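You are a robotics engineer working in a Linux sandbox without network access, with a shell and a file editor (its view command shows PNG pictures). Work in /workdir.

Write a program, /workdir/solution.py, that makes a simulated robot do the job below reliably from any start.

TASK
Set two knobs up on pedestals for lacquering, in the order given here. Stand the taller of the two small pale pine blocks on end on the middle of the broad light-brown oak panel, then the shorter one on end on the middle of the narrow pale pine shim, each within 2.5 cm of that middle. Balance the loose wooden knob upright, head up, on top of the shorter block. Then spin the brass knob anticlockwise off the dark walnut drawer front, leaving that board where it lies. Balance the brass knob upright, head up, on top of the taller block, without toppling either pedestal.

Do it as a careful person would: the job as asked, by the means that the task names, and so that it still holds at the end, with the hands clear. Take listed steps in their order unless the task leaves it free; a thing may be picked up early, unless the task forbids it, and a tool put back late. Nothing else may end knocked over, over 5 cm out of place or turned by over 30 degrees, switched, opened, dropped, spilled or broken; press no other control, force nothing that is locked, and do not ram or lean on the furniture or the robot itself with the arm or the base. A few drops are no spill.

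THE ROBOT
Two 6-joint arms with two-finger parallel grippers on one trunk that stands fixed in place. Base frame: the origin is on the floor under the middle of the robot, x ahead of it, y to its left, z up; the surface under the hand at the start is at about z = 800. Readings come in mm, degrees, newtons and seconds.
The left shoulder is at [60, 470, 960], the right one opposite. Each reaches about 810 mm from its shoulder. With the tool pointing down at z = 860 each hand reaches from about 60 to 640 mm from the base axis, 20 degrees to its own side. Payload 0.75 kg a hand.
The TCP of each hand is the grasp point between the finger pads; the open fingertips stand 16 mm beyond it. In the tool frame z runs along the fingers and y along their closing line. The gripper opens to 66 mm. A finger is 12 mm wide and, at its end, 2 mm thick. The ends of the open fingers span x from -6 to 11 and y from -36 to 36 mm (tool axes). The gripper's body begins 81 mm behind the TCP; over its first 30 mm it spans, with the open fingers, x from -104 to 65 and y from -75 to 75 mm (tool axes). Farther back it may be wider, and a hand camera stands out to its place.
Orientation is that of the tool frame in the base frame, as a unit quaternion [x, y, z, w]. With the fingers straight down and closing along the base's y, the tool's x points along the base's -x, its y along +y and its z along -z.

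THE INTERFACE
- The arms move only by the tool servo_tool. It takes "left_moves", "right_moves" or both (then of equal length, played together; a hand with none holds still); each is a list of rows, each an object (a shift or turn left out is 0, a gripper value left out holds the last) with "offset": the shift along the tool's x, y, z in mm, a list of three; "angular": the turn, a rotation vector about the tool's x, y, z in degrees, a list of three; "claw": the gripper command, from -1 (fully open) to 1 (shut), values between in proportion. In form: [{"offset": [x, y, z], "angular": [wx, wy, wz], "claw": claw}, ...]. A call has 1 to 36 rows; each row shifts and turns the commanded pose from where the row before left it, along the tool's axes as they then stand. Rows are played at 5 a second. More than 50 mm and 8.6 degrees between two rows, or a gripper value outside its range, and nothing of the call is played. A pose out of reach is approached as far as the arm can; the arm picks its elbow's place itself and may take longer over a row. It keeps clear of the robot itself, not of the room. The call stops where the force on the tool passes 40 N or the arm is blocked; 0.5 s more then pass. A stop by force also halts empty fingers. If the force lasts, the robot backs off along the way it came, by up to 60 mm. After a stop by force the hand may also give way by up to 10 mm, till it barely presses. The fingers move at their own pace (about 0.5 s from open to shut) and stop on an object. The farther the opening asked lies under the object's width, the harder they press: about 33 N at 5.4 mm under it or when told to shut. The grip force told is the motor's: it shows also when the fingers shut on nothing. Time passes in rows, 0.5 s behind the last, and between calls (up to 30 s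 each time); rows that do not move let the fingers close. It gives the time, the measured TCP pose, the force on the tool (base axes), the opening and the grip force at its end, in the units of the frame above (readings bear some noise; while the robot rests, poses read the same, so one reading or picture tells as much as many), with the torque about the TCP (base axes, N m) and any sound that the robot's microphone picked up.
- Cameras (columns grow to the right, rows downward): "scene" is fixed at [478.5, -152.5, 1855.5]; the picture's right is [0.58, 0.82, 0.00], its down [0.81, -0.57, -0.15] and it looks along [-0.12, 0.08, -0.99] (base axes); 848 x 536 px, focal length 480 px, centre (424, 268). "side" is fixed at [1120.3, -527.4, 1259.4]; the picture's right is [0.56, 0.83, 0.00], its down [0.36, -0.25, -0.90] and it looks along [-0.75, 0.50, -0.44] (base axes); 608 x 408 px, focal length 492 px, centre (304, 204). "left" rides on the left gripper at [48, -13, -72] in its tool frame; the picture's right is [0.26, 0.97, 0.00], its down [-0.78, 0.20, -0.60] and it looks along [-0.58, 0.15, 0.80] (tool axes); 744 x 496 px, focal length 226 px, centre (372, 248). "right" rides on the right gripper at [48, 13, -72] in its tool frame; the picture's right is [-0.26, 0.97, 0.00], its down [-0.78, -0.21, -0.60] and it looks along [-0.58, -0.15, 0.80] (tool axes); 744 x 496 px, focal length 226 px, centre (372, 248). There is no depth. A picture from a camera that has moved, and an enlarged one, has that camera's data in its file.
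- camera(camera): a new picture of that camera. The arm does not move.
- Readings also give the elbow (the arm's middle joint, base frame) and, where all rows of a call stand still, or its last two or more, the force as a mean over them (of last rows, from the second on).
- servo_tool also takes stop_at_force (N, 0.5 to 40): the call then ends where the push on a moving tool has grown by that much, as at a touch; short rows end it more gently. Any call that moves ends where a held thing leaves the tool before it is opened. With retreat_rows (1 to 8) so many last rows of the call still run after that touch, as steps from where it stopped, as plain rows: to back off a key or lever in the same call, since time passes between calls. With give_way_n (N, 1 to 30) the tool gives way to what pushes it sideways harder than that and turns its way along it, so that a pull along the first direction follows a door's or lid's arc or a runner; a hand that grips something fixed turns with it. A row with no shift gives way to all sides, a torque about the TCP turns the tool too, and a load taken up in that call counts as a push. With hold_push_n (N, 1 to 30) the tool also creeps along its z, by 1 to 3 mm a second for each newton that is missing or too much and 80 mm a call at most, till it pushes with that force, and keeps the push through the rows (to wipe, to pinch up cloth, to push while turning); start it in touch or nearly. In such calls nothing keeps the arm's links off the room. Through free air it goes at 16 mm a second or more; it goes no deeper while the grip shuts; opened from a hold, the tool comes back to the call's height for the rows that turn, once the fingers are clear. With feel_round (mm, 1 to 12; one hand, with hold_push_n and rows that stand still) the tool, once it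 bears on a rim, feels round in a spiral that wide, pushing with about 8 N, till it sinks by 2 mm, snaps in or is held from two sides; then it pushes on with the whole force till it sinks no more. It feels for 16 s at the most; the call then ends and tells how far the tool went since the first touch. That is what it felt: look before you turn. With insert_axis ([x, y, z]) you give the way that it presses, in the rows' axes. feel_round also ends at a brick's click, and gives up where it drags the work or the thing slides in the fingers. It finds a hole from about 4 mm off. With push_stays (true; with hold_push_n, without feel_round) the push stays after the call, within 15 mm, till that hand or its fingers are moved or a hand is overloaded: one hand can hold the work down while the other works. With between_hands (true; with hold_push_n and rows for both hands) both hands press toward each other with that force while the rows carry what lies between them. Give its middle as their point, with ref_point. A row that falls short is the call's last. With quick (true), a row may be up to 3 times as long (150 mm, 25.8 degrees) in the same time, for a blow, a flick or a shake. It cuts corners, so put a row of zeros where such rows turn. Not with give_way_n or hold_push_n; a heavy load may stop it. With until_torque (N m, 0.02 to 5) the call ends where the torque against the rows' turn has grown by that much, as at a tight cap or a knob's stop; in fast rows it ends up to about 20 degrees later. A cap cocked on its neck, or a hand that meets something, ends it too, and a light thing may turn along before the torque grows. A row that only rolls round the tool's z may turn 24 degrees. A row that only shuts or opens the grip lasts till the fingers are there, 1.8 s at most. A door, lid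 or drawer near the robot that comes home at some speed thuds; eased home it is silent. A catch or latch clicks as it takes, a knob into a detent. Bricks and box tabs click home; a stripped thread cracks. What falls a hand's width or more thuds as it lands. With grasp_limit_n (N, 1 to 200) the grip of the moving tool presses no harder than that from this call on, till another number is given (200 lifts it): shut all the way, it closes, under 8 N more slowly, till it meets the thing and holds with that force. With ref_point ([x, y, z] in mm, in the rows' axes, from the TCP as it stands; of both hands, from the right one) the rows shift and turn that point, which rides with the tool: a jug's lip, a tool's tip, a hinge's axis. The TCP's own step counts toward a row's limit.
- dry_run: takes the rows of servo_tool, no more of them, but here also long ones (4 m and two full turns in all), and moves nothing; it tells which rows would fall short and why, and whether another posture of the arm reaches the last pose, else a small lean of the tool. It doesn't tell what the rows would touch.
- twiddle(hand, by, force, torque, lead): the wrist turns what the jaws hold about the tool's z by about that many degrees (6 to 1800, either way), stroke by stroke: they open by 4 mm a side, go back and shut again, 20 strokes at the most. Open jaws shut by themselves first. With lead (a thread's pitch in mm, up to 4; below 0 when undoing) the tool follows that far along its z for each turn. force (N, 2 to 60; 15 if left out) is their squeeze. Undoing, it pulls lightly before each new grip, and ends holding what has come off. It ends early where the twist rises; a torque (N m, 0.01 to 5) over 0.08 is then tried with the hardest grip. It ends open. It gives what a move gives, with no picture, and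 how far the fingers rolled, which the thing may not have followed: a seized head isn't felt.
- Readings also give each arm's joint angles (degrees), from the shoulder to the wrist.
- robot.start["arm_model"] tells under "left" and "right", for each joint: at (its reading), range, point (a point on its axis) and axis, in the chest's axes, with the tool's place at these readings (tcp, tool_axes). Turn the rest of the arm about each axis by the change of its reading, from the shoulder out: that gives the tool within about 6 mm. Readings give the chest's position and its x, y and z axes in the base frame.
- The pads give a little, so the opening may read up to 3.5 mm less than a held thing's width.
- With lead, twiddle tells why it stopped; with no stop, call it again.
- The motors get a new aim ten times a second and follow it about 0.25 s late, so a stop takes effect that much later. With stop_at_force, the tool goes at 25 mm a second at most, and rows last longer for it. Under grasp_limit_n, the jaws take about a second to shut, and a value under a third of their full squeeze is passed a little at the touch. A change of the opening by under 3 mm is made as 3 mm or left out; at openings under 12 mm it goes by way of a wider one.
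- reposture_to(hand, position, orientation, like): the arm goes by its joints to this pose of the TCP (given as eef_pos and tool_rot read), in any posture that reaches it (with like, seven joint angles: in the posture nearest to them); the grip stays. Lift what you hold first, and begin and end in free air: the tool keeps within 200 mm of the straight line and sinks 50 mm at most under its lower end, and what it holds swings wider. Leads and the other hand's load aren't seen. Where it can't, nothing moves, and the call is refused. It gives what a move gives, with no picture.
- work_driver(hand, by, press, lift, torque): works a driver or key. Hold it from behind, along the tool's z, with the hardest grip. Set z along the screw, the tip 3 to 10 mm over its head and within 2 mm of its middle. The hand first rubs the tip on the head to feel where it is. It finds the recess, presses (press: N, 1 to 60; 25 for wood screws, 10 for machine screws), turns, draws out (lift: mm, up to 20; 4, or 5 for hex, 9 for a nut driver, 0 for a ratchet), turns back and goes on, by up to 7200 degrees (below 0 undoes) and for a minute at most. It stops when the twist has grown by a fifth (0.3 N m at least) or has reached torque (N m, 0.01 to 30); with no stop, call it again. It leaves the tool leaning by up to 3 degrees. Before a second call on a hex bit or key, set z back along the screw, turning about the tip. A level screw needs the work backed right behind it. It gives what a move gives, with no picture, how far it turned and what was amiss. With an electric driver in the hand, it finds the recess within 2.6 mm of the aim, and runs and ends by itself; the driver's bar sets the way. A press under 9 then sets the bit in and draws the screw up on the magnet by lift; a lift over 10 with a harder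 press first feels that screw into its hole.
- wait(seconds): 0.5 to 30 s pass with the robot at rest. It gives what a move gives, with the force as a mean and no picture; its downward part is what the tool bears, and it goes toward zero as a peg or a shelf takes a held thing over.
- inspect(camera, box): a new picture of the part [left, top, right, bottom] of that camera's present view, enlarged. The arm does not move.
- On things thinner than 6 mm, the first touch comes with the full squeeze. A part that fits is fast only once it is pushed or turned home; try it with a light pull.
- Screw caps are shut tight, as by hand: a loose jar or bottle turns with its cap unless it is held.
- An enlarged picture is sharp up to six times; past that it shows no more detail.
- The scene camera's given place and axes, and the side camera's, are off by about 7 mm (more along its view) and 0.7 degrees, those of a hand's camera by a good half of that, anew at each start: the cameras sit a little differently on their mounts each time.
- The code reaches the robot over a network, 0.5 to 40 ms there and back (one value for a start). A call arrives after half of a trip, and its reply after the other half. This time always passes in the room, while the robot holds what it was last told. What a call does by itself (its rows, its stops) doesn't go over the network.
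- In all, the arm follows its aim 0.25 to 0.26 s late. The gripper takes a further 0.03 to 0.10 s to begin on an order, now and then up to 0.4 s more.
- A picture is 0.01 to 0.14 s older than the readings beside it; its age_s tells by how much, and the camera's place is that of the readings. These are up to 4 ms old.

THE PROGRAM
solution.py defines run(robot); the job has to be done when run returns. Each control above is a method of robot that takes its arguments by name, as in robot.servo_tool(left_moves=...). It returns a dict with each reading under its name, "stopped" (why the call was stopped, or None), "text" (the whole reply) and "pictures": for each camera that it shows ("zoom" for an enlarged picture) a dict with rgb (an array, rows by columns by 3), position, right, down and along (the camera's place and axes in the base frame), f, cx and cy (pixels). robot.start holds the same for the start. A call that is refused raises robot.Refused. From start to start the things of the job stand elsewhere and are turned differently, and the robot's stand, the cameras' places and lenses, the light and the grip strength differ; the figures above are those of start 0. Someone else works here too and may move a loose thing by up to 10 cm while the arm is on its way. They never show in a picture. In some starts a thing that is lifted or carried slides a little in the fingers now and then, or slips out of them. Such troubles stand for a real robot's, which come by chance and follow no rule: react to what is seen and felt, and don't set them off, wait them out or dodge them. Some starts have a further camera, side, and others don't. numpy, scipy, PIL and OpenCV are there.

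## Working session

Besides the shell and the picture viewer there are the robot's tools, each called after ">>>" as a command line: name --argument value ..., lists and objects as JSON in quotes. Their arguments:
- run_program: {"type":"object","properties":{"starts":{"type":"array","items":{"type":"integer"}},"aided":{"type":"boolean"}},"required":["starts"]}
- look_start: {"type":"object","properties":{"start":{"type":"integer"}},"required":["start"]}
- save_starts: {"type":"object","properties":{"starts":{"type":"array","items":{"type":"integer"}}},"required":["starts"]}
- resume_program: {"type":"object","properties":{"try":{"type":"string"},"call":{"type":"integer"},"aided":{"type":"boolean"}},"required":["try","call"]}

Start 0 reads:
time_s: 0.0
left_eef_pos: [330.2, 128.5, 1040.5]
left_tool_rot: [0.0, 1.0, 0.005, -0.003]
left_force: [-0.6, -0.3, 0.2]
left_wrist_torque: [-0.03, 0.03, -0.02]
left_finger_gap: 65.9
left_grip_force: 0.2
left_joint angles: [51.7, 15.6, 0.0, 73.0, 0.0, 92.2, 51.6]
left_elbow: [145.9, 362.0, 1233.1]
right_eef_pos: [310.7, -170.8, 1061.6]
right_tool_rot: [0.0, 1.0, -0.005, -0.003]
right_force: [0.8, 0.2, 0.1]
right_wrist_torque: [-0.06, 0.02, -0.03]
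right_finger_gap: 65.9
right_grip_force: 0.1
right_joint angles: [50.1, 6.4, 0.0, 81.7, -0.1, 92.6, 50.0]
right_elbow: [119.0, -398.9, 1251.0]
chest position: [0.2, -0.1, 960.0]
chest axes: [[1.0, -0.0002, 0.0], [0.0002, 1.0, 0.0], [0.0, 0.0, 1.0]]
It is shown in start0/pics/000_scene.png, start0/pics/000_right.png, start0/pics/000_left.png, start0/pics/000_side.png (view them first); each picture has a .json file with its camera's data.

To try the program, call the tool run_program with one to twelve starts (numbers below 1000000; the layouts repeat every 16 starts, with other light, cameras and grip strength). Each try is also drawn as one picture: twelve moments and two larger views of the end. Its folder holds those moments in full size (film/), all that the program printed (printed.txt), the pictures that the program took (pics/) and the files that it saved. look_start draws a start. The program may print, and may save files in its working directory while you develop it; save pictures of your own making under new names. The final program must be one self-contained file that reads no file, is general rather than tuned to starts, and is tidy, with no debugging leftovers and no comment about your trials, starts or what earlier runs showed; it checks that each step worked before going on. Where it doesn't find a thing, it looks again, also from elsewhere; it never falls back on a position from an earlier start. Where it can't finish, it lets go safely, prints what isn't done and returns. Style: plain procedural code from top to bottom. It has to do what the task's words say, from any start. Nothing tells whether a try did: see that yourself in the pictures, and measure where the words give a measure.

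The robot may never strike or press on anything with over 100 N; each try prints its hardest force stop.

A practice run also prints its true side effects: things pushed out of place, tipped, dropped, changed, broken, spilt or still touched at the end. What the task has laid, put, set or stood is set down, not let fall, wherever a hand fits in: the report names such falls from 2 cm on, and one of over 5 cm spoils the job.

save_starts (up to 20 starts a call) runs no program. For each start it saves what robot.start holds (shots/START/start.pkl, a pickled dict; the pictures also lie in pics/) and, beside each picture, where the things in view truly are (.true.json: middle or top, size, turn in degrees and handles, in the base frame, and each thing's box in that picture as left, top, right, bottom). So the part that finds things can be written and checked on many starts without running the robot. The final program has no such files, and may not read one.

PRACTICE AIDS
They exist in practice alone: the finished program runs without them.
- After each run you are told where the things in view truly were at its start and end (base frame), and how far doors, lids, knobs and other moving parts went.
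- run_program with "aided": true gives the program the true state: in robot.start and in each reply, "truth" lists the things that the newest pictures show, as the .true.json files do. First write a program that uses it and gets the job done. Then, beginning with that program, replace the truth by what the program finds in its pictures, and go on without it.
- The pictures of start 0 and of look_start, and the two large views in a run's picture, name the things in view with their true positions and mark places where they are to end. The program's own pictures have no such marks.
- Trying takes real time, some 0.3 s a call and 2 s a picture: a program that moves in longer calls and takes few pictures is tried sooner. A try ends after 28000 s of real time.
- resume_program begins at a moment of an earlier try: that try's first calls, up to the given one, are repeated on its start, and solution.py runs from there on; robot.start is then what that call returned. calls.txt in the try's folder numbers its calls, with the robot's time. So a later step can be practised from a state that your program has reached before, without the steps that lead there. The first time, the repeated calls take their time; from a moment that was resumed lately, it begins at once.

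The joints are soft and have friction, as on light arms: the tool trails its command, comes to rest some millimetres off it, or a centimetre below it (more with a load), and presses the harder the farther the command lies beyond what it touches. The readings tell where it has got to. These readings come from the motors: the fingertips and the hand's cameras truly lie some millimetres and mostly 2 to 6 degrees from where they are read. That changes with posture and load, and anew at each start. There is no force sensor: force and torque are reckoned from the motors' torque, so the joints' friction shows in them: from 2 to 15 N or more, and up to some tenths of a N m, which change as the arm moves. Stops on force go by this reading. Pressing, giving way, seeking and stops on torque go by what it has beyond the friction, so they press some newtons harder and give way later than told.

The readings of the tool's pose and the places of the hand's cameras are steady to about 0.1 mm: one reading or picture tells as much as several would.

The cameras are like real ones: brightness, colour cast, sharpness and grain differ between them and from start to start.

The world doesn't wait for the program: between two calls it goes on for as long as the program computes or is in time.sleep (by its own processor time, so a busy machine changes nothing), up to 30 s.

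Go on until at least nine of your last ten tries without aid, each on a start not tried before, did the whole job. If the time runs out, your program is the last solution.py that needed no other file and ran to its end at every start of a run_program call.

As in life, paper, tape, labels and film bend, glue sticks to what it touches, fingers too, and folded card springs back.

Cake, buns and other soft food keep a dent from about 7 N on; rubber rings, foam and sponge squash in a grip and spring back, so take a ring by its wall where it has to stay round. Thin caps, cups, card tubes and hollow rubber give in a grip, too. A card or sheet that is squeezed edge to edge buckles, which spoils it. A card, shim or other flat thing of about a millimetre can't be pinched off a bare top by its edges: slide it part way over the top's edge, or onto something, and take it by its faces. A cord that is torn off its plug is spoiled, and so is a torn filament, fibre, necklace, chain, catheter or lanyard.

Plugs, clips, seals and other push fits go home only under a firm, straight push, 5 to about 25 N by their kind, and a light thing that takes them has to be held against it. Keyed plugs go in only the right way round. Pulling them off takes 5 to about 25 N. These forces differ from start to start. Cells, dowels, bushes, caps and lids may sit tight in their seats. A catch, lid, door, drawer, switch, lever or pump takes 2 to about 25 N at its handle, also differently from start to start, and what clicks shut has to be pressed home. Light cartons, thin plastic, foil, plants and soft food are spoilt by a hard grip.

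```bash
cd /workdir; ls -laR . | head -60; cat start0/pics/*.json; nproc; free -g; python3 -V
```

```text
.:
total 16
drwxr-xr-x  4 agent agent 4096 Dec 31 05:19 .
drwxr-xr-x 22 root  root  4096 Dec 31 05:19 ..
drwxr-xr-x  2 agent agent 4096 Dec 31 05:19 pics
drwxr-xr-x  3 agent agent 4096 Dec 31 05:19 start0

./pics:
total 8
drwxr-xr-x 2 agent agent 4096 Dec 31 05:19 .
drwxr-xr-x 4 agent agent 4096 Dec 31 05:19 ..

./start0:
total 12
drwxr-xr-x 3 agent agent 4096 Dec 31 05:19 .
drwxr-xr-x 4 agent agent 4096 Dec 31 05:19 ..
drwxr-xr-x 2 agent agent 4096 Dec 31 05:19 pics

./start0/pics:
total 1712
drwxr-xr-x 2 agent agent   4096 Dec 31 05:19 .
drwxr-xr-x 3 agent agent   4096 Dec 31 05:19 ..
-rw-r--r-- 1 agent agent    193 Jan  1  1970 000_left.json
-rw-r--r-- 1 agent agent 385193 Jan  1  1970 000_left.png
-rw-r--r-- 1 agent agent    197 Jan  1  1970 000_right.json
-rw-r--r-- 1 agent agent 515815 Jan  1  1970 000_right.png
-rw-r--r-- 1 agent agent    195 Jan  1  1970 000_scene.json
-rw-r--r-- 1 agent agent 506649 Jan  1  1970 000_scene.png
-rw-r--r-- 1 agent agent    196 Jan  1  1970 000_side.json
-rw-r--r-- 1 agent agent 312380 Jan  1  1970 000_side.png
{"position": [282.5, 115.0, 1112.2], "right": [-0.2553, 0.9668, 0.0148], "down": [0.781, 0.1971, 0.5927], "along": [0.57, 0.1628, -0.8053], "f": 226.3, "cx": 372.0, "cy": 248.0, "age_s": 0.019}{"position": [262.9, -157.7, 1134.6], "right": [0.256, 0.9666, -0.0097], "down": [0.779, -0.2004, 0.5941], "along": [0.5723, -0.1596, -0.8043], "f": 226.3, "cx": 372.0, "cy": 248.0, "age_s": 0.026}{"position": [478.5, -152.5, 1855.5], "right": [0.5767, 0.817, 0.0], "down": [0.8083, -0.5705, -0.1454], "along": [-0.1188, 0.0839, -0.9894], "f": 479.5, "cx": 424.0, "cy": 268.0, "age_s": 0.125}{"position": [1120.3, -527.4, 1259.4], "right":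 [0.5587, 0.8294, 0.0], "down": [0.3644, -0.2455, -0.8983], "along": [-0.7451, 0.5018, -0.4394], "f": 492.2, "cx": 304.0, "cy": 204.0, "age_s": 0.09}2
               total        used        free      shared  buff/cache   available
Mem:               3           0           3           0           0           3
Swap:              0           0           0
Python 3.13.15
```

View /workdir/start0/pics/000_scene.png

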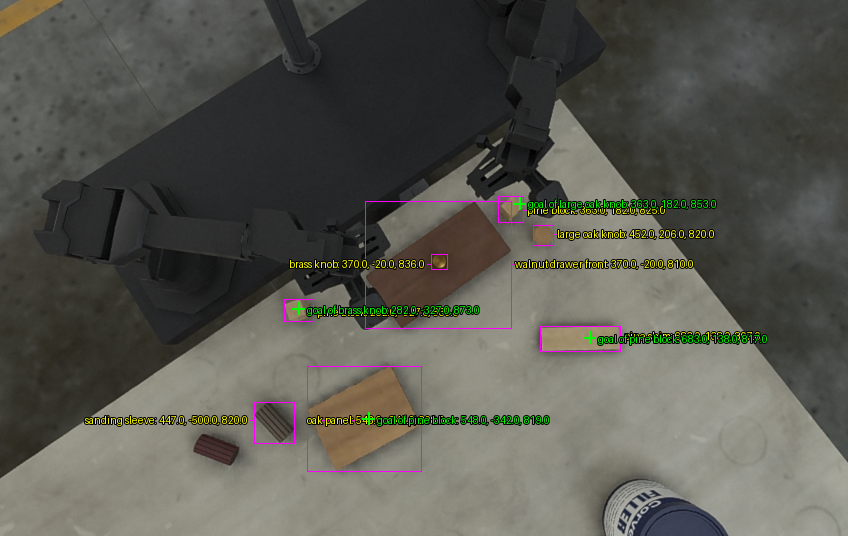

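View /workdir/start0/pics/000_right.png

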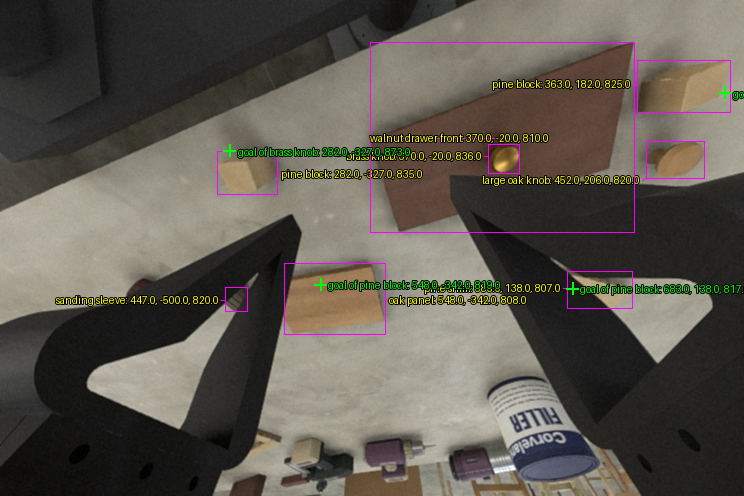

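View /workdir/start0/pics/000_left.png

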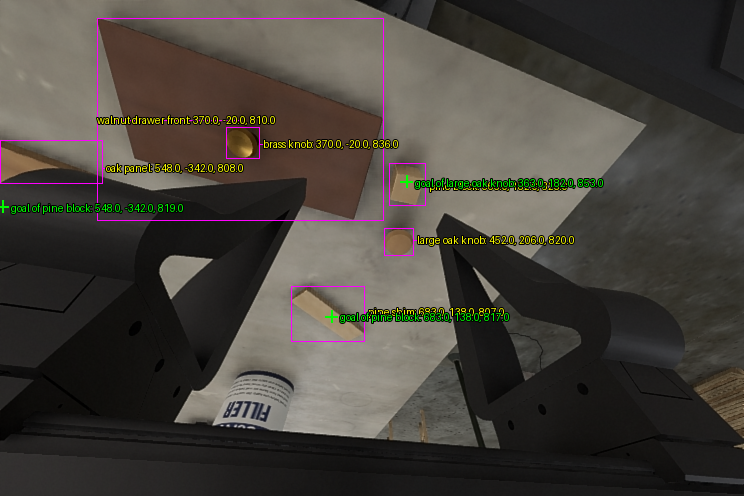

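View /workdir/start0/pics/000_side.png

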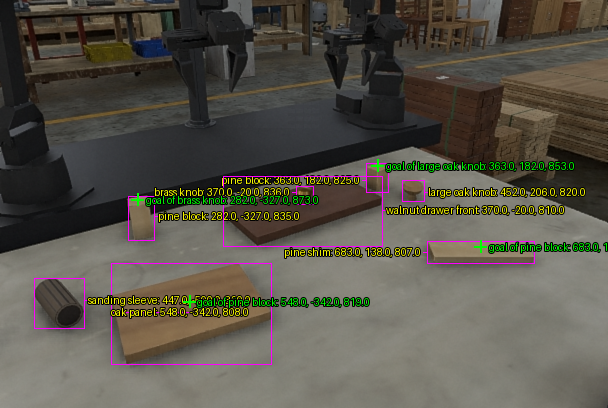

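>>> save_starts --starts '[0,1,2,3,4,5,6,7,8,9,10,11,12,13,14,15]'

```text
shots/0: start.pkl, pics/000_scene.true.json, pics/000_right.true.json, pics/000_left.true.json, pics/000_side.true.json
shots/1: start.pkl, pics/000_scene.true.json, pics/000_right.true.json, pics/000_left.true.json, pics/000_side.true.json
shots/2: start.pkl, pics/000_scene.true.json, pics/000_right.true.json, pics/000_left.true.json, pics/000_side.true.json
shots/3: start.pkl, pics/000_scene.true.json, pics/000_right.true.json, pics/000_left.true.json, pics/000_side.true.json
shots/4: start.pkl, pics/000_scene.true.json, pics/000_right.true.json, pics/000_left.true.json, pics/000_side.true.json
shots/5: start.pkl, pics/000_scene.true.json, pics/000_right.true.json, pics/000_left.true.json, pics/000_side.true.json
shots/6: start.pkl, pics/000_scene.true.json, pics/000_right.true.json, pics/000_left.true.json, pics/000_side.true.json
shots/7: start.pkl, pics/000_scene.true.json, pics/000_right.true.json, pics/000_left.true.json, pics/000_side.true.json
shots/8: start.pkl, pics/000_scene.true.json, pics/000_right.true.json, pics/000_left.true.json, pics/000_side.true.json
shots/9: start.pkl, pics/000_scene.true.json, pics/000_right.true.json, pics/000_left.true.json, pics/000_side.true.json
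shots/10: start.pkl, pics/000_scene.true.json, pics/000_right.true.json, pics/000_left.true.json, pics/000_side.true.json
shots/11: start.pkl, pics/000_scene.true.json, pics/000_right.true.json, pics/000_left.true.json, pics/000_side.true.json
shots/12: start.pkl, pics/000_scene.true.json, pics/000_right.true.json, pics/000_left.true.json, pics/000_side.true.json
shots/13: start.pkl, pics/000_scene.true.json, pics/000_right.true.json, pics/000_left.true.json, pics/000_side.true.json
shots/14: start.pkl, pics/000_scene.true.json, pics/000_right.true.json, pics/000_left.true.json, pics/000_side.true.json
shots/15: start.pkl, pics/000_scene.true.json, pics/000_right.true.json, pics/000_left.true.json, pics/000_side.true.json
```

```bash
cd /workdir; ls -R shots/0; cat shots/0/pics/000_scene.true.json; python3 -c "
import pickle
d=pickle.load(open('shots/0/start.pkl','rb'))
for k,v in d.items():
    if k=='pictures':
        for c,p in v.items(): print(c,{a:(b if a!='rgb' else (b.shape,b.dtype)) for a,b in p.items()})
    else: print(k,':',v)
"; pip list 2>/dev/null
```

```text
shots/0:
pics
start.pkl

shots/0/pics:
000_left.json
000_left.png
000_left.true.json
000_right.json
000_right.png
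000_right.true.json
000_scene.json
000_scene.png
000_scene.true.json
000_side.json
000_side.png
000_side.true.json
{"time_s": 0.0, "things": [{"name": "pine block", "centre": [282.0, -327.0, 835.0], "size": [35.0, 35.0, 70.0], "yaw": -104.0, "tilt": 0, "foot_top_z": [800.0, 870.0], "box": [284, 299, 313, 321]}, {"name": "oak panel", "centre": [548.0, -342.0, 808.0], "size": [200.0, 140.0, 16.0], "yaw": -98.0, "tilt": 0, "foot_top_z": [800.0, 816.0], "box": [307, 366, 421, 471]}, {"name": "pine block", "centre": [363.0, 182.0, 825.0], "size": [35.0, 35.0, 50.0], "yaw": 95.0, "tilt": 0, "foot_top_z": [800.0, 850.0], "box": [498, 196, 523, 222]}, {"name": "pine shim", "centre": [683.0, 138.0, 807.0], "size": [170.0, 50.0, 14.0], "yaw": 56.0, "tilt": 0, "foot_top_z": [800.0, 814.0], "box": [540, 326, 620, 351]}, {"name": "large oak knob", "centre": [452.0, 206.0, 820.0], "size": [46.0, 46.0, 40.0], "yaw": 59.0, "tilt": 0, "foot_top_z": [800.0, 840.0], "box": [533, 225, 553, 245]}, {"name": "walnut drawer front", "centre": [370.0, -20.0, 810.0], "size": [300.0, 140.0, 20.0], "yaw": -90.0, "tilt": 0, "foot_top_z": [800.0, 820.0], "box": [365, 201, 511, 328]}, {"name": "brass knob", "centre": [370.0, -20.0, 836.0], "size": [34.0, 34.0, 33.0], "yaw": -90.0, "tilt": 0, "foot_top_z": [820.0, 853.0], "handles": [[370.0, -20.0, 843.0]], "box": [431, 254, 447, 269]}, {"name": "sanding sleeve", "centre": [447.0, -500.0, 820.0], "size": [80.0, 40.0, 40.0], "yaw": 10.0, "tilt": 11, "foot_top_z": [796.0, 843.0], "box": [254, 402, 294, 443]}]}stopped : None
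text : time_s: 0.0
left_eef_pos: [330.2, 128.5, 1040.5]
left_tool_rot: [0.0, 1.0, 0.005, -0.003]
left_force: [-0.6, -0.3, 0.2]
left_wrist_torque: [-0.03, 0.03, -0.02]
left_finger_gap: 65.9
left_grip_force: 0.2
left_joint angles: [51.7, 15.6, 0.0, 73.0, 0.0, 92.2, 51.6]
left_elbow: [145.9, 362.0, 1233.1]
right_eef_pos: [310.7, -170.8, 1061.6]
right_tool_rot: [0.0, 1.0, -0.005, -0.003]
right_force: [0.8, 0.2, 0.1]
right_wrist_torque: [-0.06, 0.02, -0.03]
right_finger_gap: 65.9
right_grip_force: 0.1
right_joint angles: [50.1, 6.4, 0.0, 81.7, -0.1, 92.6, 50.0]
right_elbow: [119.0, -398.9, 1251.0]
chest position: [0.2, -0.1, 960.0]
chest axes: [[1.0, -0.0002, 0.0], [0.0002, 1.0, 0.0], [0.0, 0.0, 1.0]]
time_s : 0.0
left_eef_pos : [330.2, 128.5, 1040.5]
left_tool_rot : [0.0, 1.0, 0.005, -0.003]
left_force : [-0.6, -0.3, 0.2]
left_wrist_torque : [-0.03, 0.03, -0.02]
left_finger_gap : 65.9
left_grip_force : 0.2
left_joint angles : [51.7, 15.6, 0.0, 73.0, 0.0, 92.2, 51.6]
left_elbow : [145.9, 362.0, 1233.1]
right_eef_pos : [310.7, -170.8, 1061.6]
right_tool_rot : [0.0, 1.0, -0.005, -0.003]
right_force : [0.8, 0.2, 0.1]
right_wrist_torque : [-0.06, 0.02, -0.03]
right_finger_gap : 65.9
right_grip_force : 0.1
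right_joint angles : [50.1, 6.4, 0.0, 81.7, -0.1, 92.6, 50.0]
right_elbow : [119.0, -398.9, 1251.0]
chest position : [0.2, -0.1, 960.0]
chest axes : [[1.0, -0.0002, 0.0], [0.0002, 1.0, 0.0], [0.0, 0.0, 1.0]]
scene {'position': array([ 478.5, -152.5, 1855.5]), 'right': array([0.5767, 0.817 , 0.    ]), 'down': array([ 0.8083, -0.5705, -0.1454]), 'along': array([-0.1188,  0.0839, -0.9894]), 'f': 479.5, 'cx': 424.0, 'cy': 268.0, 'age_s': 0.125, 'rgb': ((536, 848, 3), dtype('uint8'))}
right {'position': array([ 262.9, -157.7, 1134.6]), 'right': array([ 0.256 ,  0.9666, -0.0097]), 'down': array([ 0.779 , -0.2004,  0.5941]), 'along': array([ 0.5723, -0.1596, -0.8043]), 'f': 226.3, 'cx': 372.0, 'cy': 248.0, 'age_s': 0.026, 'rgb': ((496, 744, 3), dtype('uint8'))}
left {'position': array([ 282.5,  115. , 1112.2]), 'right': array([-0.2553,  0.9668,  0.0148]), 'down': array([0.781 , 0.1971, 0.5927]), 'along': array([ 0.57  ,  0.1628, -0.8053]), 'f': 226.3, 'cx': 372.0, 'cy': 248.0, 'age_s': 0.019, 'rgb': ((496, 744, 3), dtype('uint8'))}
side {'position': array([1120.3, -527.4, 1259.4]), 'right': array([0.5587, 0.8294, 0.    ]), 'down': array([ 0.3644, -0.2455, -0.8983]), 'along': array([-0.7451,  0.5018, -0.4394]), 'f': 492.2, 'cx': 304.0, 'cy': 204.0, 'age_s': 0.09, 'rgb': ((408, 608, 3), dtype('uint8'))}
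arm_model : {'left': {'at': [51.66, 15.63, 0.0, 73.0, -0.02, 92.19, 51.59], 'range': [[-175.0, 175.0], [-104.0, 70.0], [0.0, 0.0], [2.0, 178.0], [-175.0, 175.0], [-105.0, 126.0], [-175.0, 175.0]], 'point': [[60.0, 470.0, -48.0], [60.0, 470.0, 0.0], [60.0, 470.0, 0.0], [145.7, 361.6, 272.9], [269.7, 204.8, 277.7], [331.7, 126.4, 280.1], [330.8, 127.6, 175.3]], 'axis': [[0.0, 0.0, -1.0], [0.7844, 0.6203, 0.0], [0.0, 0.0, 0.0], [0.7844, 0.6203, 0.0], [-0.6201, 0.7842, -0.024], [0.7844, 0.6203, 0.0003], [0.0085, -0.0112, 0.9999]], 'slides': [False, False, False, False, False, False, False], 'tcp': [330.1, 128.6, 80.4], 'tool_axes': [[-1.0, 0.0004, 0.0077], [0.0005, 0.9999, 0.0112], [-0.0077, 0.0112, -0.9999]]}, 'right': {'at': [50.11, 6.41, 0.0, 81.68, -0.13, 92.55, 50.03], 'range': [[-175.0, 175.0], [-104.0, 70.0], [0.0, 0.0], [2.0, 178.0], [-175.0, 175.0], [-105.0, 126.0], [-175.0, 175.0]], 'point': [[60.0, -470.0, -48.1], [60.0, -470.0, 0.0], [60.0, -470.0, 0.0], [119.4, -398.9, 291.5], [247.6, -245.5, 298.1], [311.7, -168.8, 301.4], [311.1, -169.9, 196.7]], 'axis': [[0.0, 0.0, 1.0], [-0.7673, 0.6413, 0.0], [0.0, 0.0, 0.0], [-0.7673, 0.6413, 0.0], [0.641, 0.7669, 0.0332], [-0.7672, 0.6414, -0.0023], [-0.0055, -0.0102, -0.9999]], 'slides': [False, False, False, False, False, False, False], 'tcp': [310.7, -170.9, 101.7], 'tool_axes': [[-1.0, -0.0004, 0.0048], [-0.0005, 0.9999, -0.0102], [-0.0047, -0.0102, -0.9999]]}}
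```

```bash
cd /workdir; python3 -c "
import pickle,json,glob
for s in range(16):
    d=pickle.load(open(f'shots/{s}/start.pkl','rb'))
    print('==',s,d['left_eef_pos'],d['right_eef_pos'],d['chest position'],d['arm_model']['left']['point'][1],{c:(p['rgb'].shape[:2],p['f'],list(p['position'].round().astype(int).tolist())) for c,p in d['pictures'].items()})
    T={}
    for f in glob.glob(f'shots/{s}/pics/*.true.json'):
        for t in json.load(open(f))['things']: T[(t['name'],tuple(t['centre']))]=t
    for k,t in sorted(T.items()): print('   ',t['name'],t['centre'],t['size'],t['yaw'],t['tilt'],t['foot_top_z'])
"; python3 -c "
import numpy,scipy,cv2,PIL;print(numpy.__version__,scipy.__version__,cv2.__version__,PIL.__version__)"; python3 -c "import matplotlib"; python3 -c "import sklearn"; python3 -c "import torch"; which gcc
```

```text
== 0 [330.2, 128.5, 1040.5] [310.7, -170.8, 1061.6] [0.2, -0.1, 960.0] [60.0, 470.0, 0.0] {'scene': ((536, 848), 479.5, [478, -152, 1856]), 'right': ((496, 744), 226.3, [263, -158, 1135]), 'left': ((496, 744), 226.3, [282, 115, 1112]), 'side': ((408, 608), 492.2, [1120, -527, 1259])}
    brass knob [370.0, -20.0, 836.0] [34.0, 34.0, 33.0] -90.0 0 [820.0, 853.0]
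    large oak knob [452.0, 206.0, 820.0] [46.0, 46.0, 40.0] 59.0 0 [800.0, 840.0]
    oak panel [548.0, -342.0, 808.0] [200.0, 140.0, 16.0] -98.0 0 [800.0, 816.0]
    pine block [282.0, -327.0, 835.0] [35.0, 35.0, 70.0] -104.0 0 [800.0, 870.0]
    pine block [363.0, 182.0, 825.0] [35.0, 35.0, 50.0] 95.0 0 [800.0, 850.0]
    pine shim [683.0, 138.0, 807.0] [170.0, 50.0, 14.0] 56.0 0 [800.0, 814.0]
    sanding sleeve [447.0, -500.0, 820.0] [80.0, 40.0, 40.0] 10.0 11 [796.0, 843.0]
    walnut drawer front [370.0, -20.0, 810.0] [300.0, 140.0, 20.0] -90.0 0 [800.0, 820.0]
== 1 [284.1, 61.1, 1076.2] [378.8, -277.1, 1085.2] [0.1, -0.0, 960.0] [60.0, 470.0, 0.0] {'scene': ((536, 848), 682.9, [564, -26, 1864]), 'right': ((496, 744), 226.3, [331, -264, 1159]), 'left': ((496, 744), 226.3, [236, 48, 1148]), 'side': ((408, 608), 517.0, [1120, 430, 1280])}
    brass knob [420.0, -120.0, 836.0] [34.0, 34.0, 33.0] -90.0 0 [820.0, 853.0]
    large oak knob [520.0, 100.0, 820.0] [46.0, 46.0, 40.0] -59.0 0 [800.0, 840.0]
    oak panel [702.0, -358.0, 808.0] [200.0, 140.0, 16.0] -162.0 0 [800.0, 816.0]
    pine block [435.0, 87.0, 825.0] [35.0, 35.0, 50.0] -143.0 0 [800.0, 850.0]
    pine block [500.0, -341.0, 835.0] [35.0, 35.0, 70.0] 1.0 0 [800.0, 870.0]
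    pine shim [567.0, -84.0, 807.0] [170.0, 50.0, 14.0] 97.0 0 [800.0, 814.0]
    sanding sleeve [497.0, -600.0, 820.0] [80.0, 40.0, 40.0] 10.0 11 [796.0, 843.0]
    walnut drawer front [420.0, -120.0, 810.0] [300.0, 140.0, 20.0] -90.0 0 [800.0, 820.0]
== 2 [262.6, 124.3, 1079.1] [335.3, -113.5, 1003.1] [-0.1, 0.1, 960.1] [60.0, 470.0, 0.0] {'scene': ((536, 848), 593.5, [373, 60, 1860]), 'right': ((496, 744), 226.3, [287, -101, 1076]), 'left': ((496, 744), 226.3, [215, 110, 1151]), 'side': ((408, 608), 497.6, [448, -833, 1326])}
    brass knob [420.0, -20.0, 836.0] [34.0, 34.0, 33.0] -90.0 0 [820.0, 853.0]
    large oak knob [483.0, 273.0, 820.0] [46.0, 46.0, 40.0] 144.0 0 [800.0, 840.0]
    oak panel [669.0, -125.0, 808.0] [200.0, 140.0, 16.0] -114.0 0 [800.0, 816.0]
    pine block [347.0, 214.0, 825.0] [35.0, 35.0, 50.0] -99.0 0 [800.0, 850.0]
    pine block [374.0, -308.0, 835.0] [35.0, 35.0, 70.0] 158.0 0 [800.0, 870.0]
    pine shim [690.0, 178.0, 807.0] [170.0, 50.0, 14.0] -75.0 0 [800.0, 814.0]
    walnut drawer front [420.0, -20.0, 810.0] [300.0, 140.0, 20.0] -90.0 0 [800.0, 820.0]
== 3 [347.2, 233.8, 1092.1] [339.5, -100.8, 1003.2] [-0.0, -0.1, 959.9] [60.0, 470.0, 0.0] {'scene': ((536, 848), 523.2, [663, 79, 1848]), 'right': ((496, 744), 226.3, [292, -87, 1076]), 'left': ((496, 744), 226.3, [300, 221, 1164]), 'side': ((408, 608), 488.3, [719, -791, 1268])}
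    brass knob [370.0, 30.0, 836.0] [34.0, 34.0, 33.0] -90.0 0 [820.0, 853.0]
    large oak knob [412.0, 278.0, 820.0] [46.0, 46.0, 40.0] -15.0 0 [800.0, 840.0]
    oak panel [583.0, -174.0, 808.0] [200.0, 140.0, 16.0] 63.0 0 [800.0, 816.0]
    pine block [323.0, -272.0, 835.0] [35.0, 35.0, 70.0] -61.0 0 [800.0, 870.0]
    pine block [473.0, 311.0, 825.0] [35.0, 35.0, 50.0] 90.0 0 [800.0, 850.0]
    pine shim [665.0, 124.0, 807.0] [170.0, 50.0, 14.0] -135.0 0 [800.0, 814.0]
    sanding sleeve [447.0, -450.0, 820.0] [80.0, 40.0, 40.0] 10.0 11 [796.0, 843.0]
    walnut drawer front [370.0, 30.0, 810.0] [300.0, 140.0, 20.0] -90.0 0 [800.0, 820.0]
== 4 [318.5, 156.0, 1050.1] [335.4, -113.9, 1003.3] [-0.1, -0.1, 959.9] [60.0, 470.0, 0.0] {'scene': ((536, 848), 603.8, [722, -1, 1781]), 'right': ((496, 744), 226.3, [287, -101, 1076]), 'left': ((496, 744), 226.3, [271, 142, 1122]), 'side': ((408, 608), 511.7, [474, 810, 1286])}
    brass knob [370.0, -20.0, 836.0] [34.0, 34.0, 33.0] -90.0 0 [820.0, 853.0]
    large oak knob [409.0, 307.0, 820.0] [46.0, 46.0, 40.0] 172.0 0 [800.0, 840.0]
    oak panel [607.0, -111.0, 808.0] [200.0, 140.0, 16.0] 135.0 0 [800.0, 816.0]
    pine block [335.0, 235.0, 825.0] [35.0, 35.0, 50.0] -165.0 0 [800.0, 850.0]
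    pine block [441.0, -305.0, 835.0] [35.0, 35.0, 70.0] 159.0 0 [800.0, 870.0]
    pine shim [577.0, 240.0, 807.0] [170.0, 50.0, 14.0] -26.0 0 [800.0, 814.0]
    sanding sleeve [447.0, -500.0, 820.0] [80.0, 40.0, 40.0] 10.0 11 [796.0, 843.0]
    walnut drawer front [370.0, -20.0, 810.0] [300.0, 140.0, 20.0] -90.0 0 [800.0, 820.0]
== 5 [281.3, 72.3, 1083.4] [286.6, -208.6, 1129.0] [0.0, 0.1, 960.2] [60.0, 470.0, 0.0] {'scene': ((536, 848), 637.1, [718, 191, 2125]), 'right': ((496, 744), 226.3, [239, -195, 1202]), 'left': ((496, 744), 226.3, [234, 59, 1154]), 'side': ((408, 608), 526.0, [1208, -221, 1324])}
    brass knob [370.0, -70.0, 836.0] [34.0, 34.0, 33.0] -90.0 0 [820.0, 853.0]
    large oak knob [433.0, 197.0, 820.0] [46.0, 46.0, 40.0] -63.0 0 [800.0, 840.0]
    oak panel [478.0, -363.0, 808.0] [200.0, 140.0, 16.0] 103.0 0 [800.0, 816.0]
    pine block [286.0, -327.0, 835.0] [35.0, 35.0, 70.0] -44.0 0 [800.0, 870.0]
    pine block [327.0, 127.0, 825.0] [35.0, 35.0, 50.0] 164.0 0 [800.0, 850.0]
    pine shim [671.0, 127.0, 807.0] [170.0, 50.0, 14.0] 13.0 0 [800.0, 814.0]
    walnut drawer front [370.0, -70.0, 810.0] [300.0, 140.0, 20.0] -90.0 0 [800.0, 820.0]
== 6 [273.5, 95.6, 1081.7] [306.6, -178.0, 1094.9] [0.1, 0.1, 960.0] [60.0, 470.0, 0.0] {'scene': ((536, 848), 615.2, [545, 104, 1840]), 'right': ((496, 744), 226.3, [258, -164, 1168]), 'left': ((496, 744), 226.3, [226, 82, 1153]), 'side': ((408, 608), 560.5, [350, 765, 1321])}
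    brass knob [370.0, -70.0, 836.0] [34.0, 34.0, 33.0] -90.0 0 [820.0, 853.0]
    large oak knob [414.0, 216.0, 820.0] [46.0, 46.0, 40.0] -85.0 0 [800.0, 840.0]
    oak panel [614.0, -223.0, 808.0] [200.0, 140.0, 16.0] 148.0 0 [800.0, 816.0]
    pine block [380.0, 154.0, 825.0] [35.0, 35.0, 50.0] -1.0 0 [800.0, 850.0]
    pine block [418.0, -284.0, 835.0] [35.0, 35.0, 70.0] -84.0 0 [800.0, 870.0]
    pine shim [607.0, 85.0, 807.0] [170.0, 50.0, 14.0] 62.0 0 [800.0, 814.0]
    walnut drawer front [370.0, -70.0, 810.0] [300.0, 140.0, 20.0] -90.0 0 [800.0, 820.0]
== 7 [337.3, 108.5, 1004.1] [321.3, -147.6, 1058.1] [0.2, 0.1, 960.1] [60.0, 470.0, 0.0] {'scene': ((536, 848), 487.8, [608, -197, 1834]), 'right': ((496, 744), 226.3, [274, -134, 1132]), 'left': ((496, 744), 226.3, [289, 96, 1076]), 'side': ((408, 608), 521.5, [592, -906, 1255])}
    brass knob [370.0, -70.0, 836.0] [34.0, 34.0, 33.0] -90.0 0 [820.0, 853.0]
    large oak knob [455.0, 235.0, 820.0] [46.0, 46.0, 40.0] 100.0 0 [800.0, 840.0]
    oak panel [643.0, -235.0, 808.0] [200.0, 140.0, 16.0] -166.0 0 [800.0, 816.0]
    pine block [387.0, 118.0, 825.0] [35.0, 35.0, 50.0] -35.0 0 [800.0, 850.0]
    pine block [392.0, -406.0, 835.0] [35.0, 35.0, 70.0] -107.0 0 [800.0, 870.0]
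    pine shim [663.0, 180.0, 807.0] [170.0, 50.0, 14.0] 119.0 0 [800.0, 814.0]
    walnut drawer front [370.0, -70.0, 810.0] [300.0, 140.0, 20.0] -90.0 0 [800.0, 820.0]
== 8 [343.5, 85.5, 1003.3] [349.0, -231.5, 1051.0] [-0.0, 0.1, 959.9] [60.0, 470.0, 0.0] {'scene': ((536, 848), 589.0, [585, 16, 1880]), 'right': ((496, 744), 226.3, [302, -218, 1124]), 'left': ((496, 744), 226.3, [296, 72, 1075]), 'side': ((408, 608), 518.0, [1098, -679, 1161])}
    brass knob [370.0, -70.0, 836.0] [34.0, 34.0, 33.0] -90.0 0 [820.0, 853.0]
    large oak knob [418.0, 129.0, 820.0] [46.0, 46.0, 40.0] 101.0 0 [800.0, 840.0]
    oak panel [555.0, -360.0, 808.0] [200.0, 140.0, 16.0] 63.0 0 [800.0, 816.0]
    pine block [353.0, 177.0, 825.0] [35.0, 35.0, 50.0] -37.0 0 [800.0, 850.0]
    pine block [376.0, -280.0, 835.0] [35.0, 35.0, 70.0] -112.0 0 [800.0, 870.0]
    pine shim [590.0, 193.0, 807.0] [170.0, 50.0, 14.0] -53.0 0 [800.0, 814.0]
    sanding sleeve [447.0, -550.0, 820.0] [80.0, 40.0, 40.0] 10.0 11 [796.0, 843.0]
    walnut drawer front [370.0, -70.0, 810.0] [300.0, 140.0, 20.0] -90.0 0 [800.0, 820.0]
== 9 [262.6, 123.6, 1092.3] [319.9, -151.8, 1063.0] [-0.2, 0.0, 960.1] [60.0, 470.0, 0.0] {'scene': ((536, 848), 422.0, [665, -332, 1847]), 'right': ((496, 744), 226.3, [272, -138, 1137]), 'left': ((496, 744), 226.3, [214, 111, 1164]), 'side': ((408, 608), 505.6, [684, 824, 1189])}
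    brass knob [370.0, -70.0, 836.0] [34.0, 34.0, 33.0] -90.0 0 [820.0, 853.0]
    large oak knob [403.0, 190.0, 820.0] [46.0, 46.0, 40.0] -138.0 0 [800.0, 840.0]
    oak panel [684.0, -243.0, 808.0] [200.0, 140.0, 16.0] 69.0 0 [800.0, 816.0]
    pine block [275.0, 219.0, 825.0] [35.0, 35.0, 50.0] 27.0 0 [800.0, 850.0]
    pine block [412.0, -295.0, 835.0] [35.0, 35.0, 70.0] -120.0 0 [800.0, 870.0]
    pine shim [542.0, 82.0, 807.0] [170.0, 50.0, 14.0] -99.0 0 [800.0, 814.0]
    walnut drawer front [370.0, -70.0, 810.0] [300.0, 140.0, 20.0] -90.0 0 [800.0, 820.0]
== 10 [357.5, 216.2, 1051.8] [276.7, -86.6, 1076.6] [-0.2, -0.1, 960.0] [60.0, 470.0, 0.0] {'scene': ((536, 848), 507.1, [651, -116, 1837]), 'right': ((496, 744), 226.3, [229, -73, 1150]), 'left': ((496, 744), 226.3, [310, 203, 1124]), 'side': ((408, 608), 438.9, [899, -683, 1302])}
    brass knob [370.0, 30.0, 836.0] [34.0, 34.0, 33.0] -90.0 0 [820.0, 853.0]
    large oak knob [459.0, 296.0, 820.0] [46.0, 46.0, 40.0] 103.0 0 [800.0, 840.0]
    oak panel [642.0, -163.0, 808.0] [200.0, 140.0, 16.0] 116.0 0 [800.0, 816.0]
    pine block [383.0, -270.0, 835.0] [35.0, 35.0, 70.0] 157.0 0 [800.0, 870.0]
    pine block [388.0, 311.0, 825.0] [35.0, 35.0, 50.0] -116.0 0 [800.0, 850.0]
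    pine shim [642.0, 144.0, 807.0] [170.0, 50.0, 14.0] -124.0 0 [800.0, 814.0]
    walnut drawer front [370.0, 30.0, 810.0] [300.0, 140.0, 20.0] -90.0 0 [800.0, 820.0]
== 11 [364.7, 205.1, 1043.4] [334.9, -114.7, 1003.1] [0.0, -0.1, 960.0] [60.0, 470.0, 0.0] {'scene': ((536, 848), 491.9, [708, 96, 1791]), 'right': ((496, 744), 226.3, [287, -101, 1076]), 'left': ((496, 744), 226.3, [317, 192, 1115]), 'side': ((408, 608), 533.9, [1101, -519, 1175])}
    brass knob [370.0, 30.0, 836.0] [34.0, 34.0, 33.0] -90.0 0 [820.0, 853.0]
    large oak knob [469.0, 327.0, 820.0] [46.0, 46.0, 40.0] -110.0 0 [800.0, 840.0]
    oak panel [566.0, -217.0, 808.0] [200.0, 140.0, 16.0] -96.0 0 [800.0, 816.0]
    pine block [385.0, -161.0, 835.0] [35.0, 35.0, 70.0] 40.0 0 [800.0, 870.0]
    pine block [397.0, 234.0, 825.0] [35.0, 35.0, 50.0] 68.0 0 [800.0, 850.0]
    pine shim [695.0, 202.0, 807.0] [170.0, 50.0, 14.0] -161.0 0 [800.0, 814.0]
    sanding sleeve [447.0, -450.0, 820.0] [80.0, 40.0, 40.0] 10.0 11 [796.0, 843.0]
    walnut drawer front [370.0, 30.0, 810.0] [300.0, 140.0, 20.0] -90.0 0 [800.0, 820.0]
== 12 [332.4, 121.7, 1003.7] [320.8, -149.0, 1052.0] [-0.1, 0.1, 959.9] [60.0, 470.0, 0.0] {'scene': ((536, 848), 417.5, [690, -284, 1880]), 'right': ((496, 744), 226.3, [273, -136, 1126]), 'left': ((496, 744), 226.3, [285, 108, 1075]), 'side': ((408, 608), 560.5, [1171, -1020, 1432])}
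    brass knob [370.0, -20.0, 836.0] [34.0, 34.0, 33.0] -90.0 0 [820.0, 853.0]
    large oak knob [457.0, 213.0, 820.0] [46.0, 46.0, 40.0] -137.0 0 [800.0, 840.0]
    oak panel [683.0, -251.0, 808.0] [200.0, 140.0, 16.0] -57.0 0 [800.0, 816.0]
    pine block [279.0, -273.0, 835.0] [35.0, 35.0, 70.0] 93.0 0 [800.0, 870.0]
    pine block [387.0, 302.0, 825.0] [35.0, 35.0, 50.0] -33.0 0 [800.0, 850.0]
    pine shim [554.0, 45.0, 807.0] [170.0, 50.0, 14.0] -96.0 0 [800.0, 814.0]
    sanding sleeve [447.0, -500.0, 820.0] [80.0, 40.0, 40.0] 10.0 11 [796.0, 843.0]
    walnut drawer front [370.0, -20.0, 810.0] [300.0, 140.0, 20.0] -90.0 0 [800.0, 820.0]
== 13 [319.0, 154.0, 1028.1] [323.3, -145.3, 1004.7] [0.1, 0.0, 960.1] [60.0, 470.0, 0.0] {'scene': ((536, 848), 570.7, [666, 129, 1840]), 'right': ((496, 744), 226.3, [276, -132, 1078]), 'left': ((496, 744), 226.3, [272, 140, 1100]), 'side': ((408, 608), 512.5, [1156, -522, 1192])}
    brass knob [370.0, -70.0, 836.0] [34.0, 34.0, 33.0] -90.0 0 [820.0, 853.0]
    large oak knob [426.0, 184.0, 820.0] [46.0, 46.0, 40.0] 130.0 0 [800.0, 840.0]
    oak panel [579.0, -286.0, 808.0] [200.0, 140.0, 16.0] -150.0 0 [800.0, 816.0]
    pine block [285.0, 243.0, 825.0] [35.0, 35.0, 50.0] -147.0 0 [800.0, 850.0]
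    pine block [349.0, -308.0, 835.0] [35.0, 35.0, 70.0] 76.0 0 [800.0, 870.0]
    pine shim [582.0, 179.0, 807.0] [170.0, 50.0, 14.0] -125.0 0 [800.0, 814.0]
    walnut drawer front [370.0, -70.0, 810.0] [300.0, 140.0, 20.0] -90.0 0 [800.0, 820.0]
== 14 [266.6, 114.4, 1088.5] [345.4, -75.7, 1003.2] [-0.1, -0.1, 959.8] [60.0, 470.0, 0.0] {'scene': ((536, 848), 624.4, [302, 235, 1899]), 'right': ((496, 744), 226.3, [298, -62, 1076]), 'left': ((496, 744), 226.3, [219, 101, 1160]), 'side': ((408, 608), 550.2, [1215, -443, 1107])}
    brass knob [370.0, -20.0, 836.0] [34.0, 34.0, 33.0] -90.0 0 [820.0, 853.0]
    large oak knob [414.0, 238.0, 820.0] [46.0, 46.0, 40.0] -24.0 0 [800.0, 840.0]
    oak panel [617.0, -271.0, 808.0] [200.0, 140.0, 16.0] -172.0 0 [800.0, 816.0]
    pine block [255.0, -157.0, 835.0] [35.0, 35.0, 70.0] 17.0 0 [800.0, 870.0]
    pine block [271.0, 215.0, 825.0] [35.0, 35.0, 50.0] 91.0 0 [800.0, 850.0]
    pine shim [563.0, 241.0, 807.0] [170.0, 50.0, 14.0] -97.0 0 [800.0, 814.0]
    walnut drawer front [370.0, -20.0, 810.0] [300.0, 140.0, 20.0] -90.0 0 [800.0, 820.0]
== 15 [320.5, 151.2, 1030.2] [338.8, -102.1, 1003.5] [-0.1, -0.0, 960.1] [60.0, 470.0, 0.0] {'scene': ((536, 848), 719.2, [821, 226, 2188]), 'right': ((496, 744), 226.3, [291, -88, 1076]), 'left': ((496, 744), 226.3, [273, 138, 1102]), 'side': ((408, 608), 533.9, [832, -816, 1168])}
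    brass knob [370.0, 30.0, 836.0] [34.0, 34.0, 33.0] -90.0 0 [820.0, 853.0]
    large oak knob [404.0, 316.0, 820.0] [46.0, 46.0, 40.0] -7.0 0 [800.0, 840.0]
    oak panel [649.0, -128.0, 808.0] [200.0, 140.0, 16.0] 142.0 0 [800.0, 816.0]
    pine block [267.0, -296.0, 835.0] [35.0, 35.0, 70.0] 158.0 0 [800.0, 870.0]
    pine block [481.0, 287.0, 825.0] [35.0, 35.0, 50.0] -126.0 0 [800.0, 850.0]
    pine shim [646.0, 102.0, 807.0] [170.0, 50.0, 14.0] -88.0 0 [800.0, 814.0]
    sanding sleeve [447.0, -450.0, 820.0] [80.0, 40.0, 40.0] 10.0 11 [796.0, 843.0]
    walnut drawer front [370.0, 30.0, 810.0] [300.0, 140.0, 20.0] -90.0 0 [800.0, 820.0]
2.3.5 1.16.1 4.12.0 12.3.0Traceback (most recent call last):
  File "<string>", line 1, in <module>
    import matplotlib
ModuleNotFoundError: No module named 'matplotlib'
Traceback (most recent call last):
  File "<string>", line 1, in <module>
    import sklearn
ModuleNotFoundError: No module named 'sklearn'
Traceback (most recent call last):
  File "<string>", line 1, in <module>
    import torch
ModuleNotFoundError: No module named 'torch'
which: no gcc in (/usr/local/sbin:/usr/local/bin:/usr/sbin:/usr/bin:/sbin:/bin)
```

```bash
cd /workdir; mkdir -p my; python3 -c "
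import pickle,numpy as np
from PIL import Image
for k in range(4):
    ims=[]
    for s in range(4*k,4*k+4):
        d=pickle.load(open(f'shots/{s}/start.pkl','rb'))
        ims.append(d['pictures']['scene']['rgb'])
    print([i.shape for i in ims])
    Image.fromarray(np.vstack([np.hstack(ims[:2]),np.hstack(ims[2:])])).save(f'my/scene{k}.png')
"
```

```text
[(536, 848, 3), (536, 848, 3), (536, 848, 3), (536, 848, 3)]
[(536, 848, 3), (536, 848, 3), (536, 848, 3), (536, 848, 3)]
[(536, 848, 3), (536, 848, 3), (536, 848, 3), (536, 848, 3)]
[(536, 848, 3), (536, 848, 3), (536, 848, 3), (536, 848, 3)]
```

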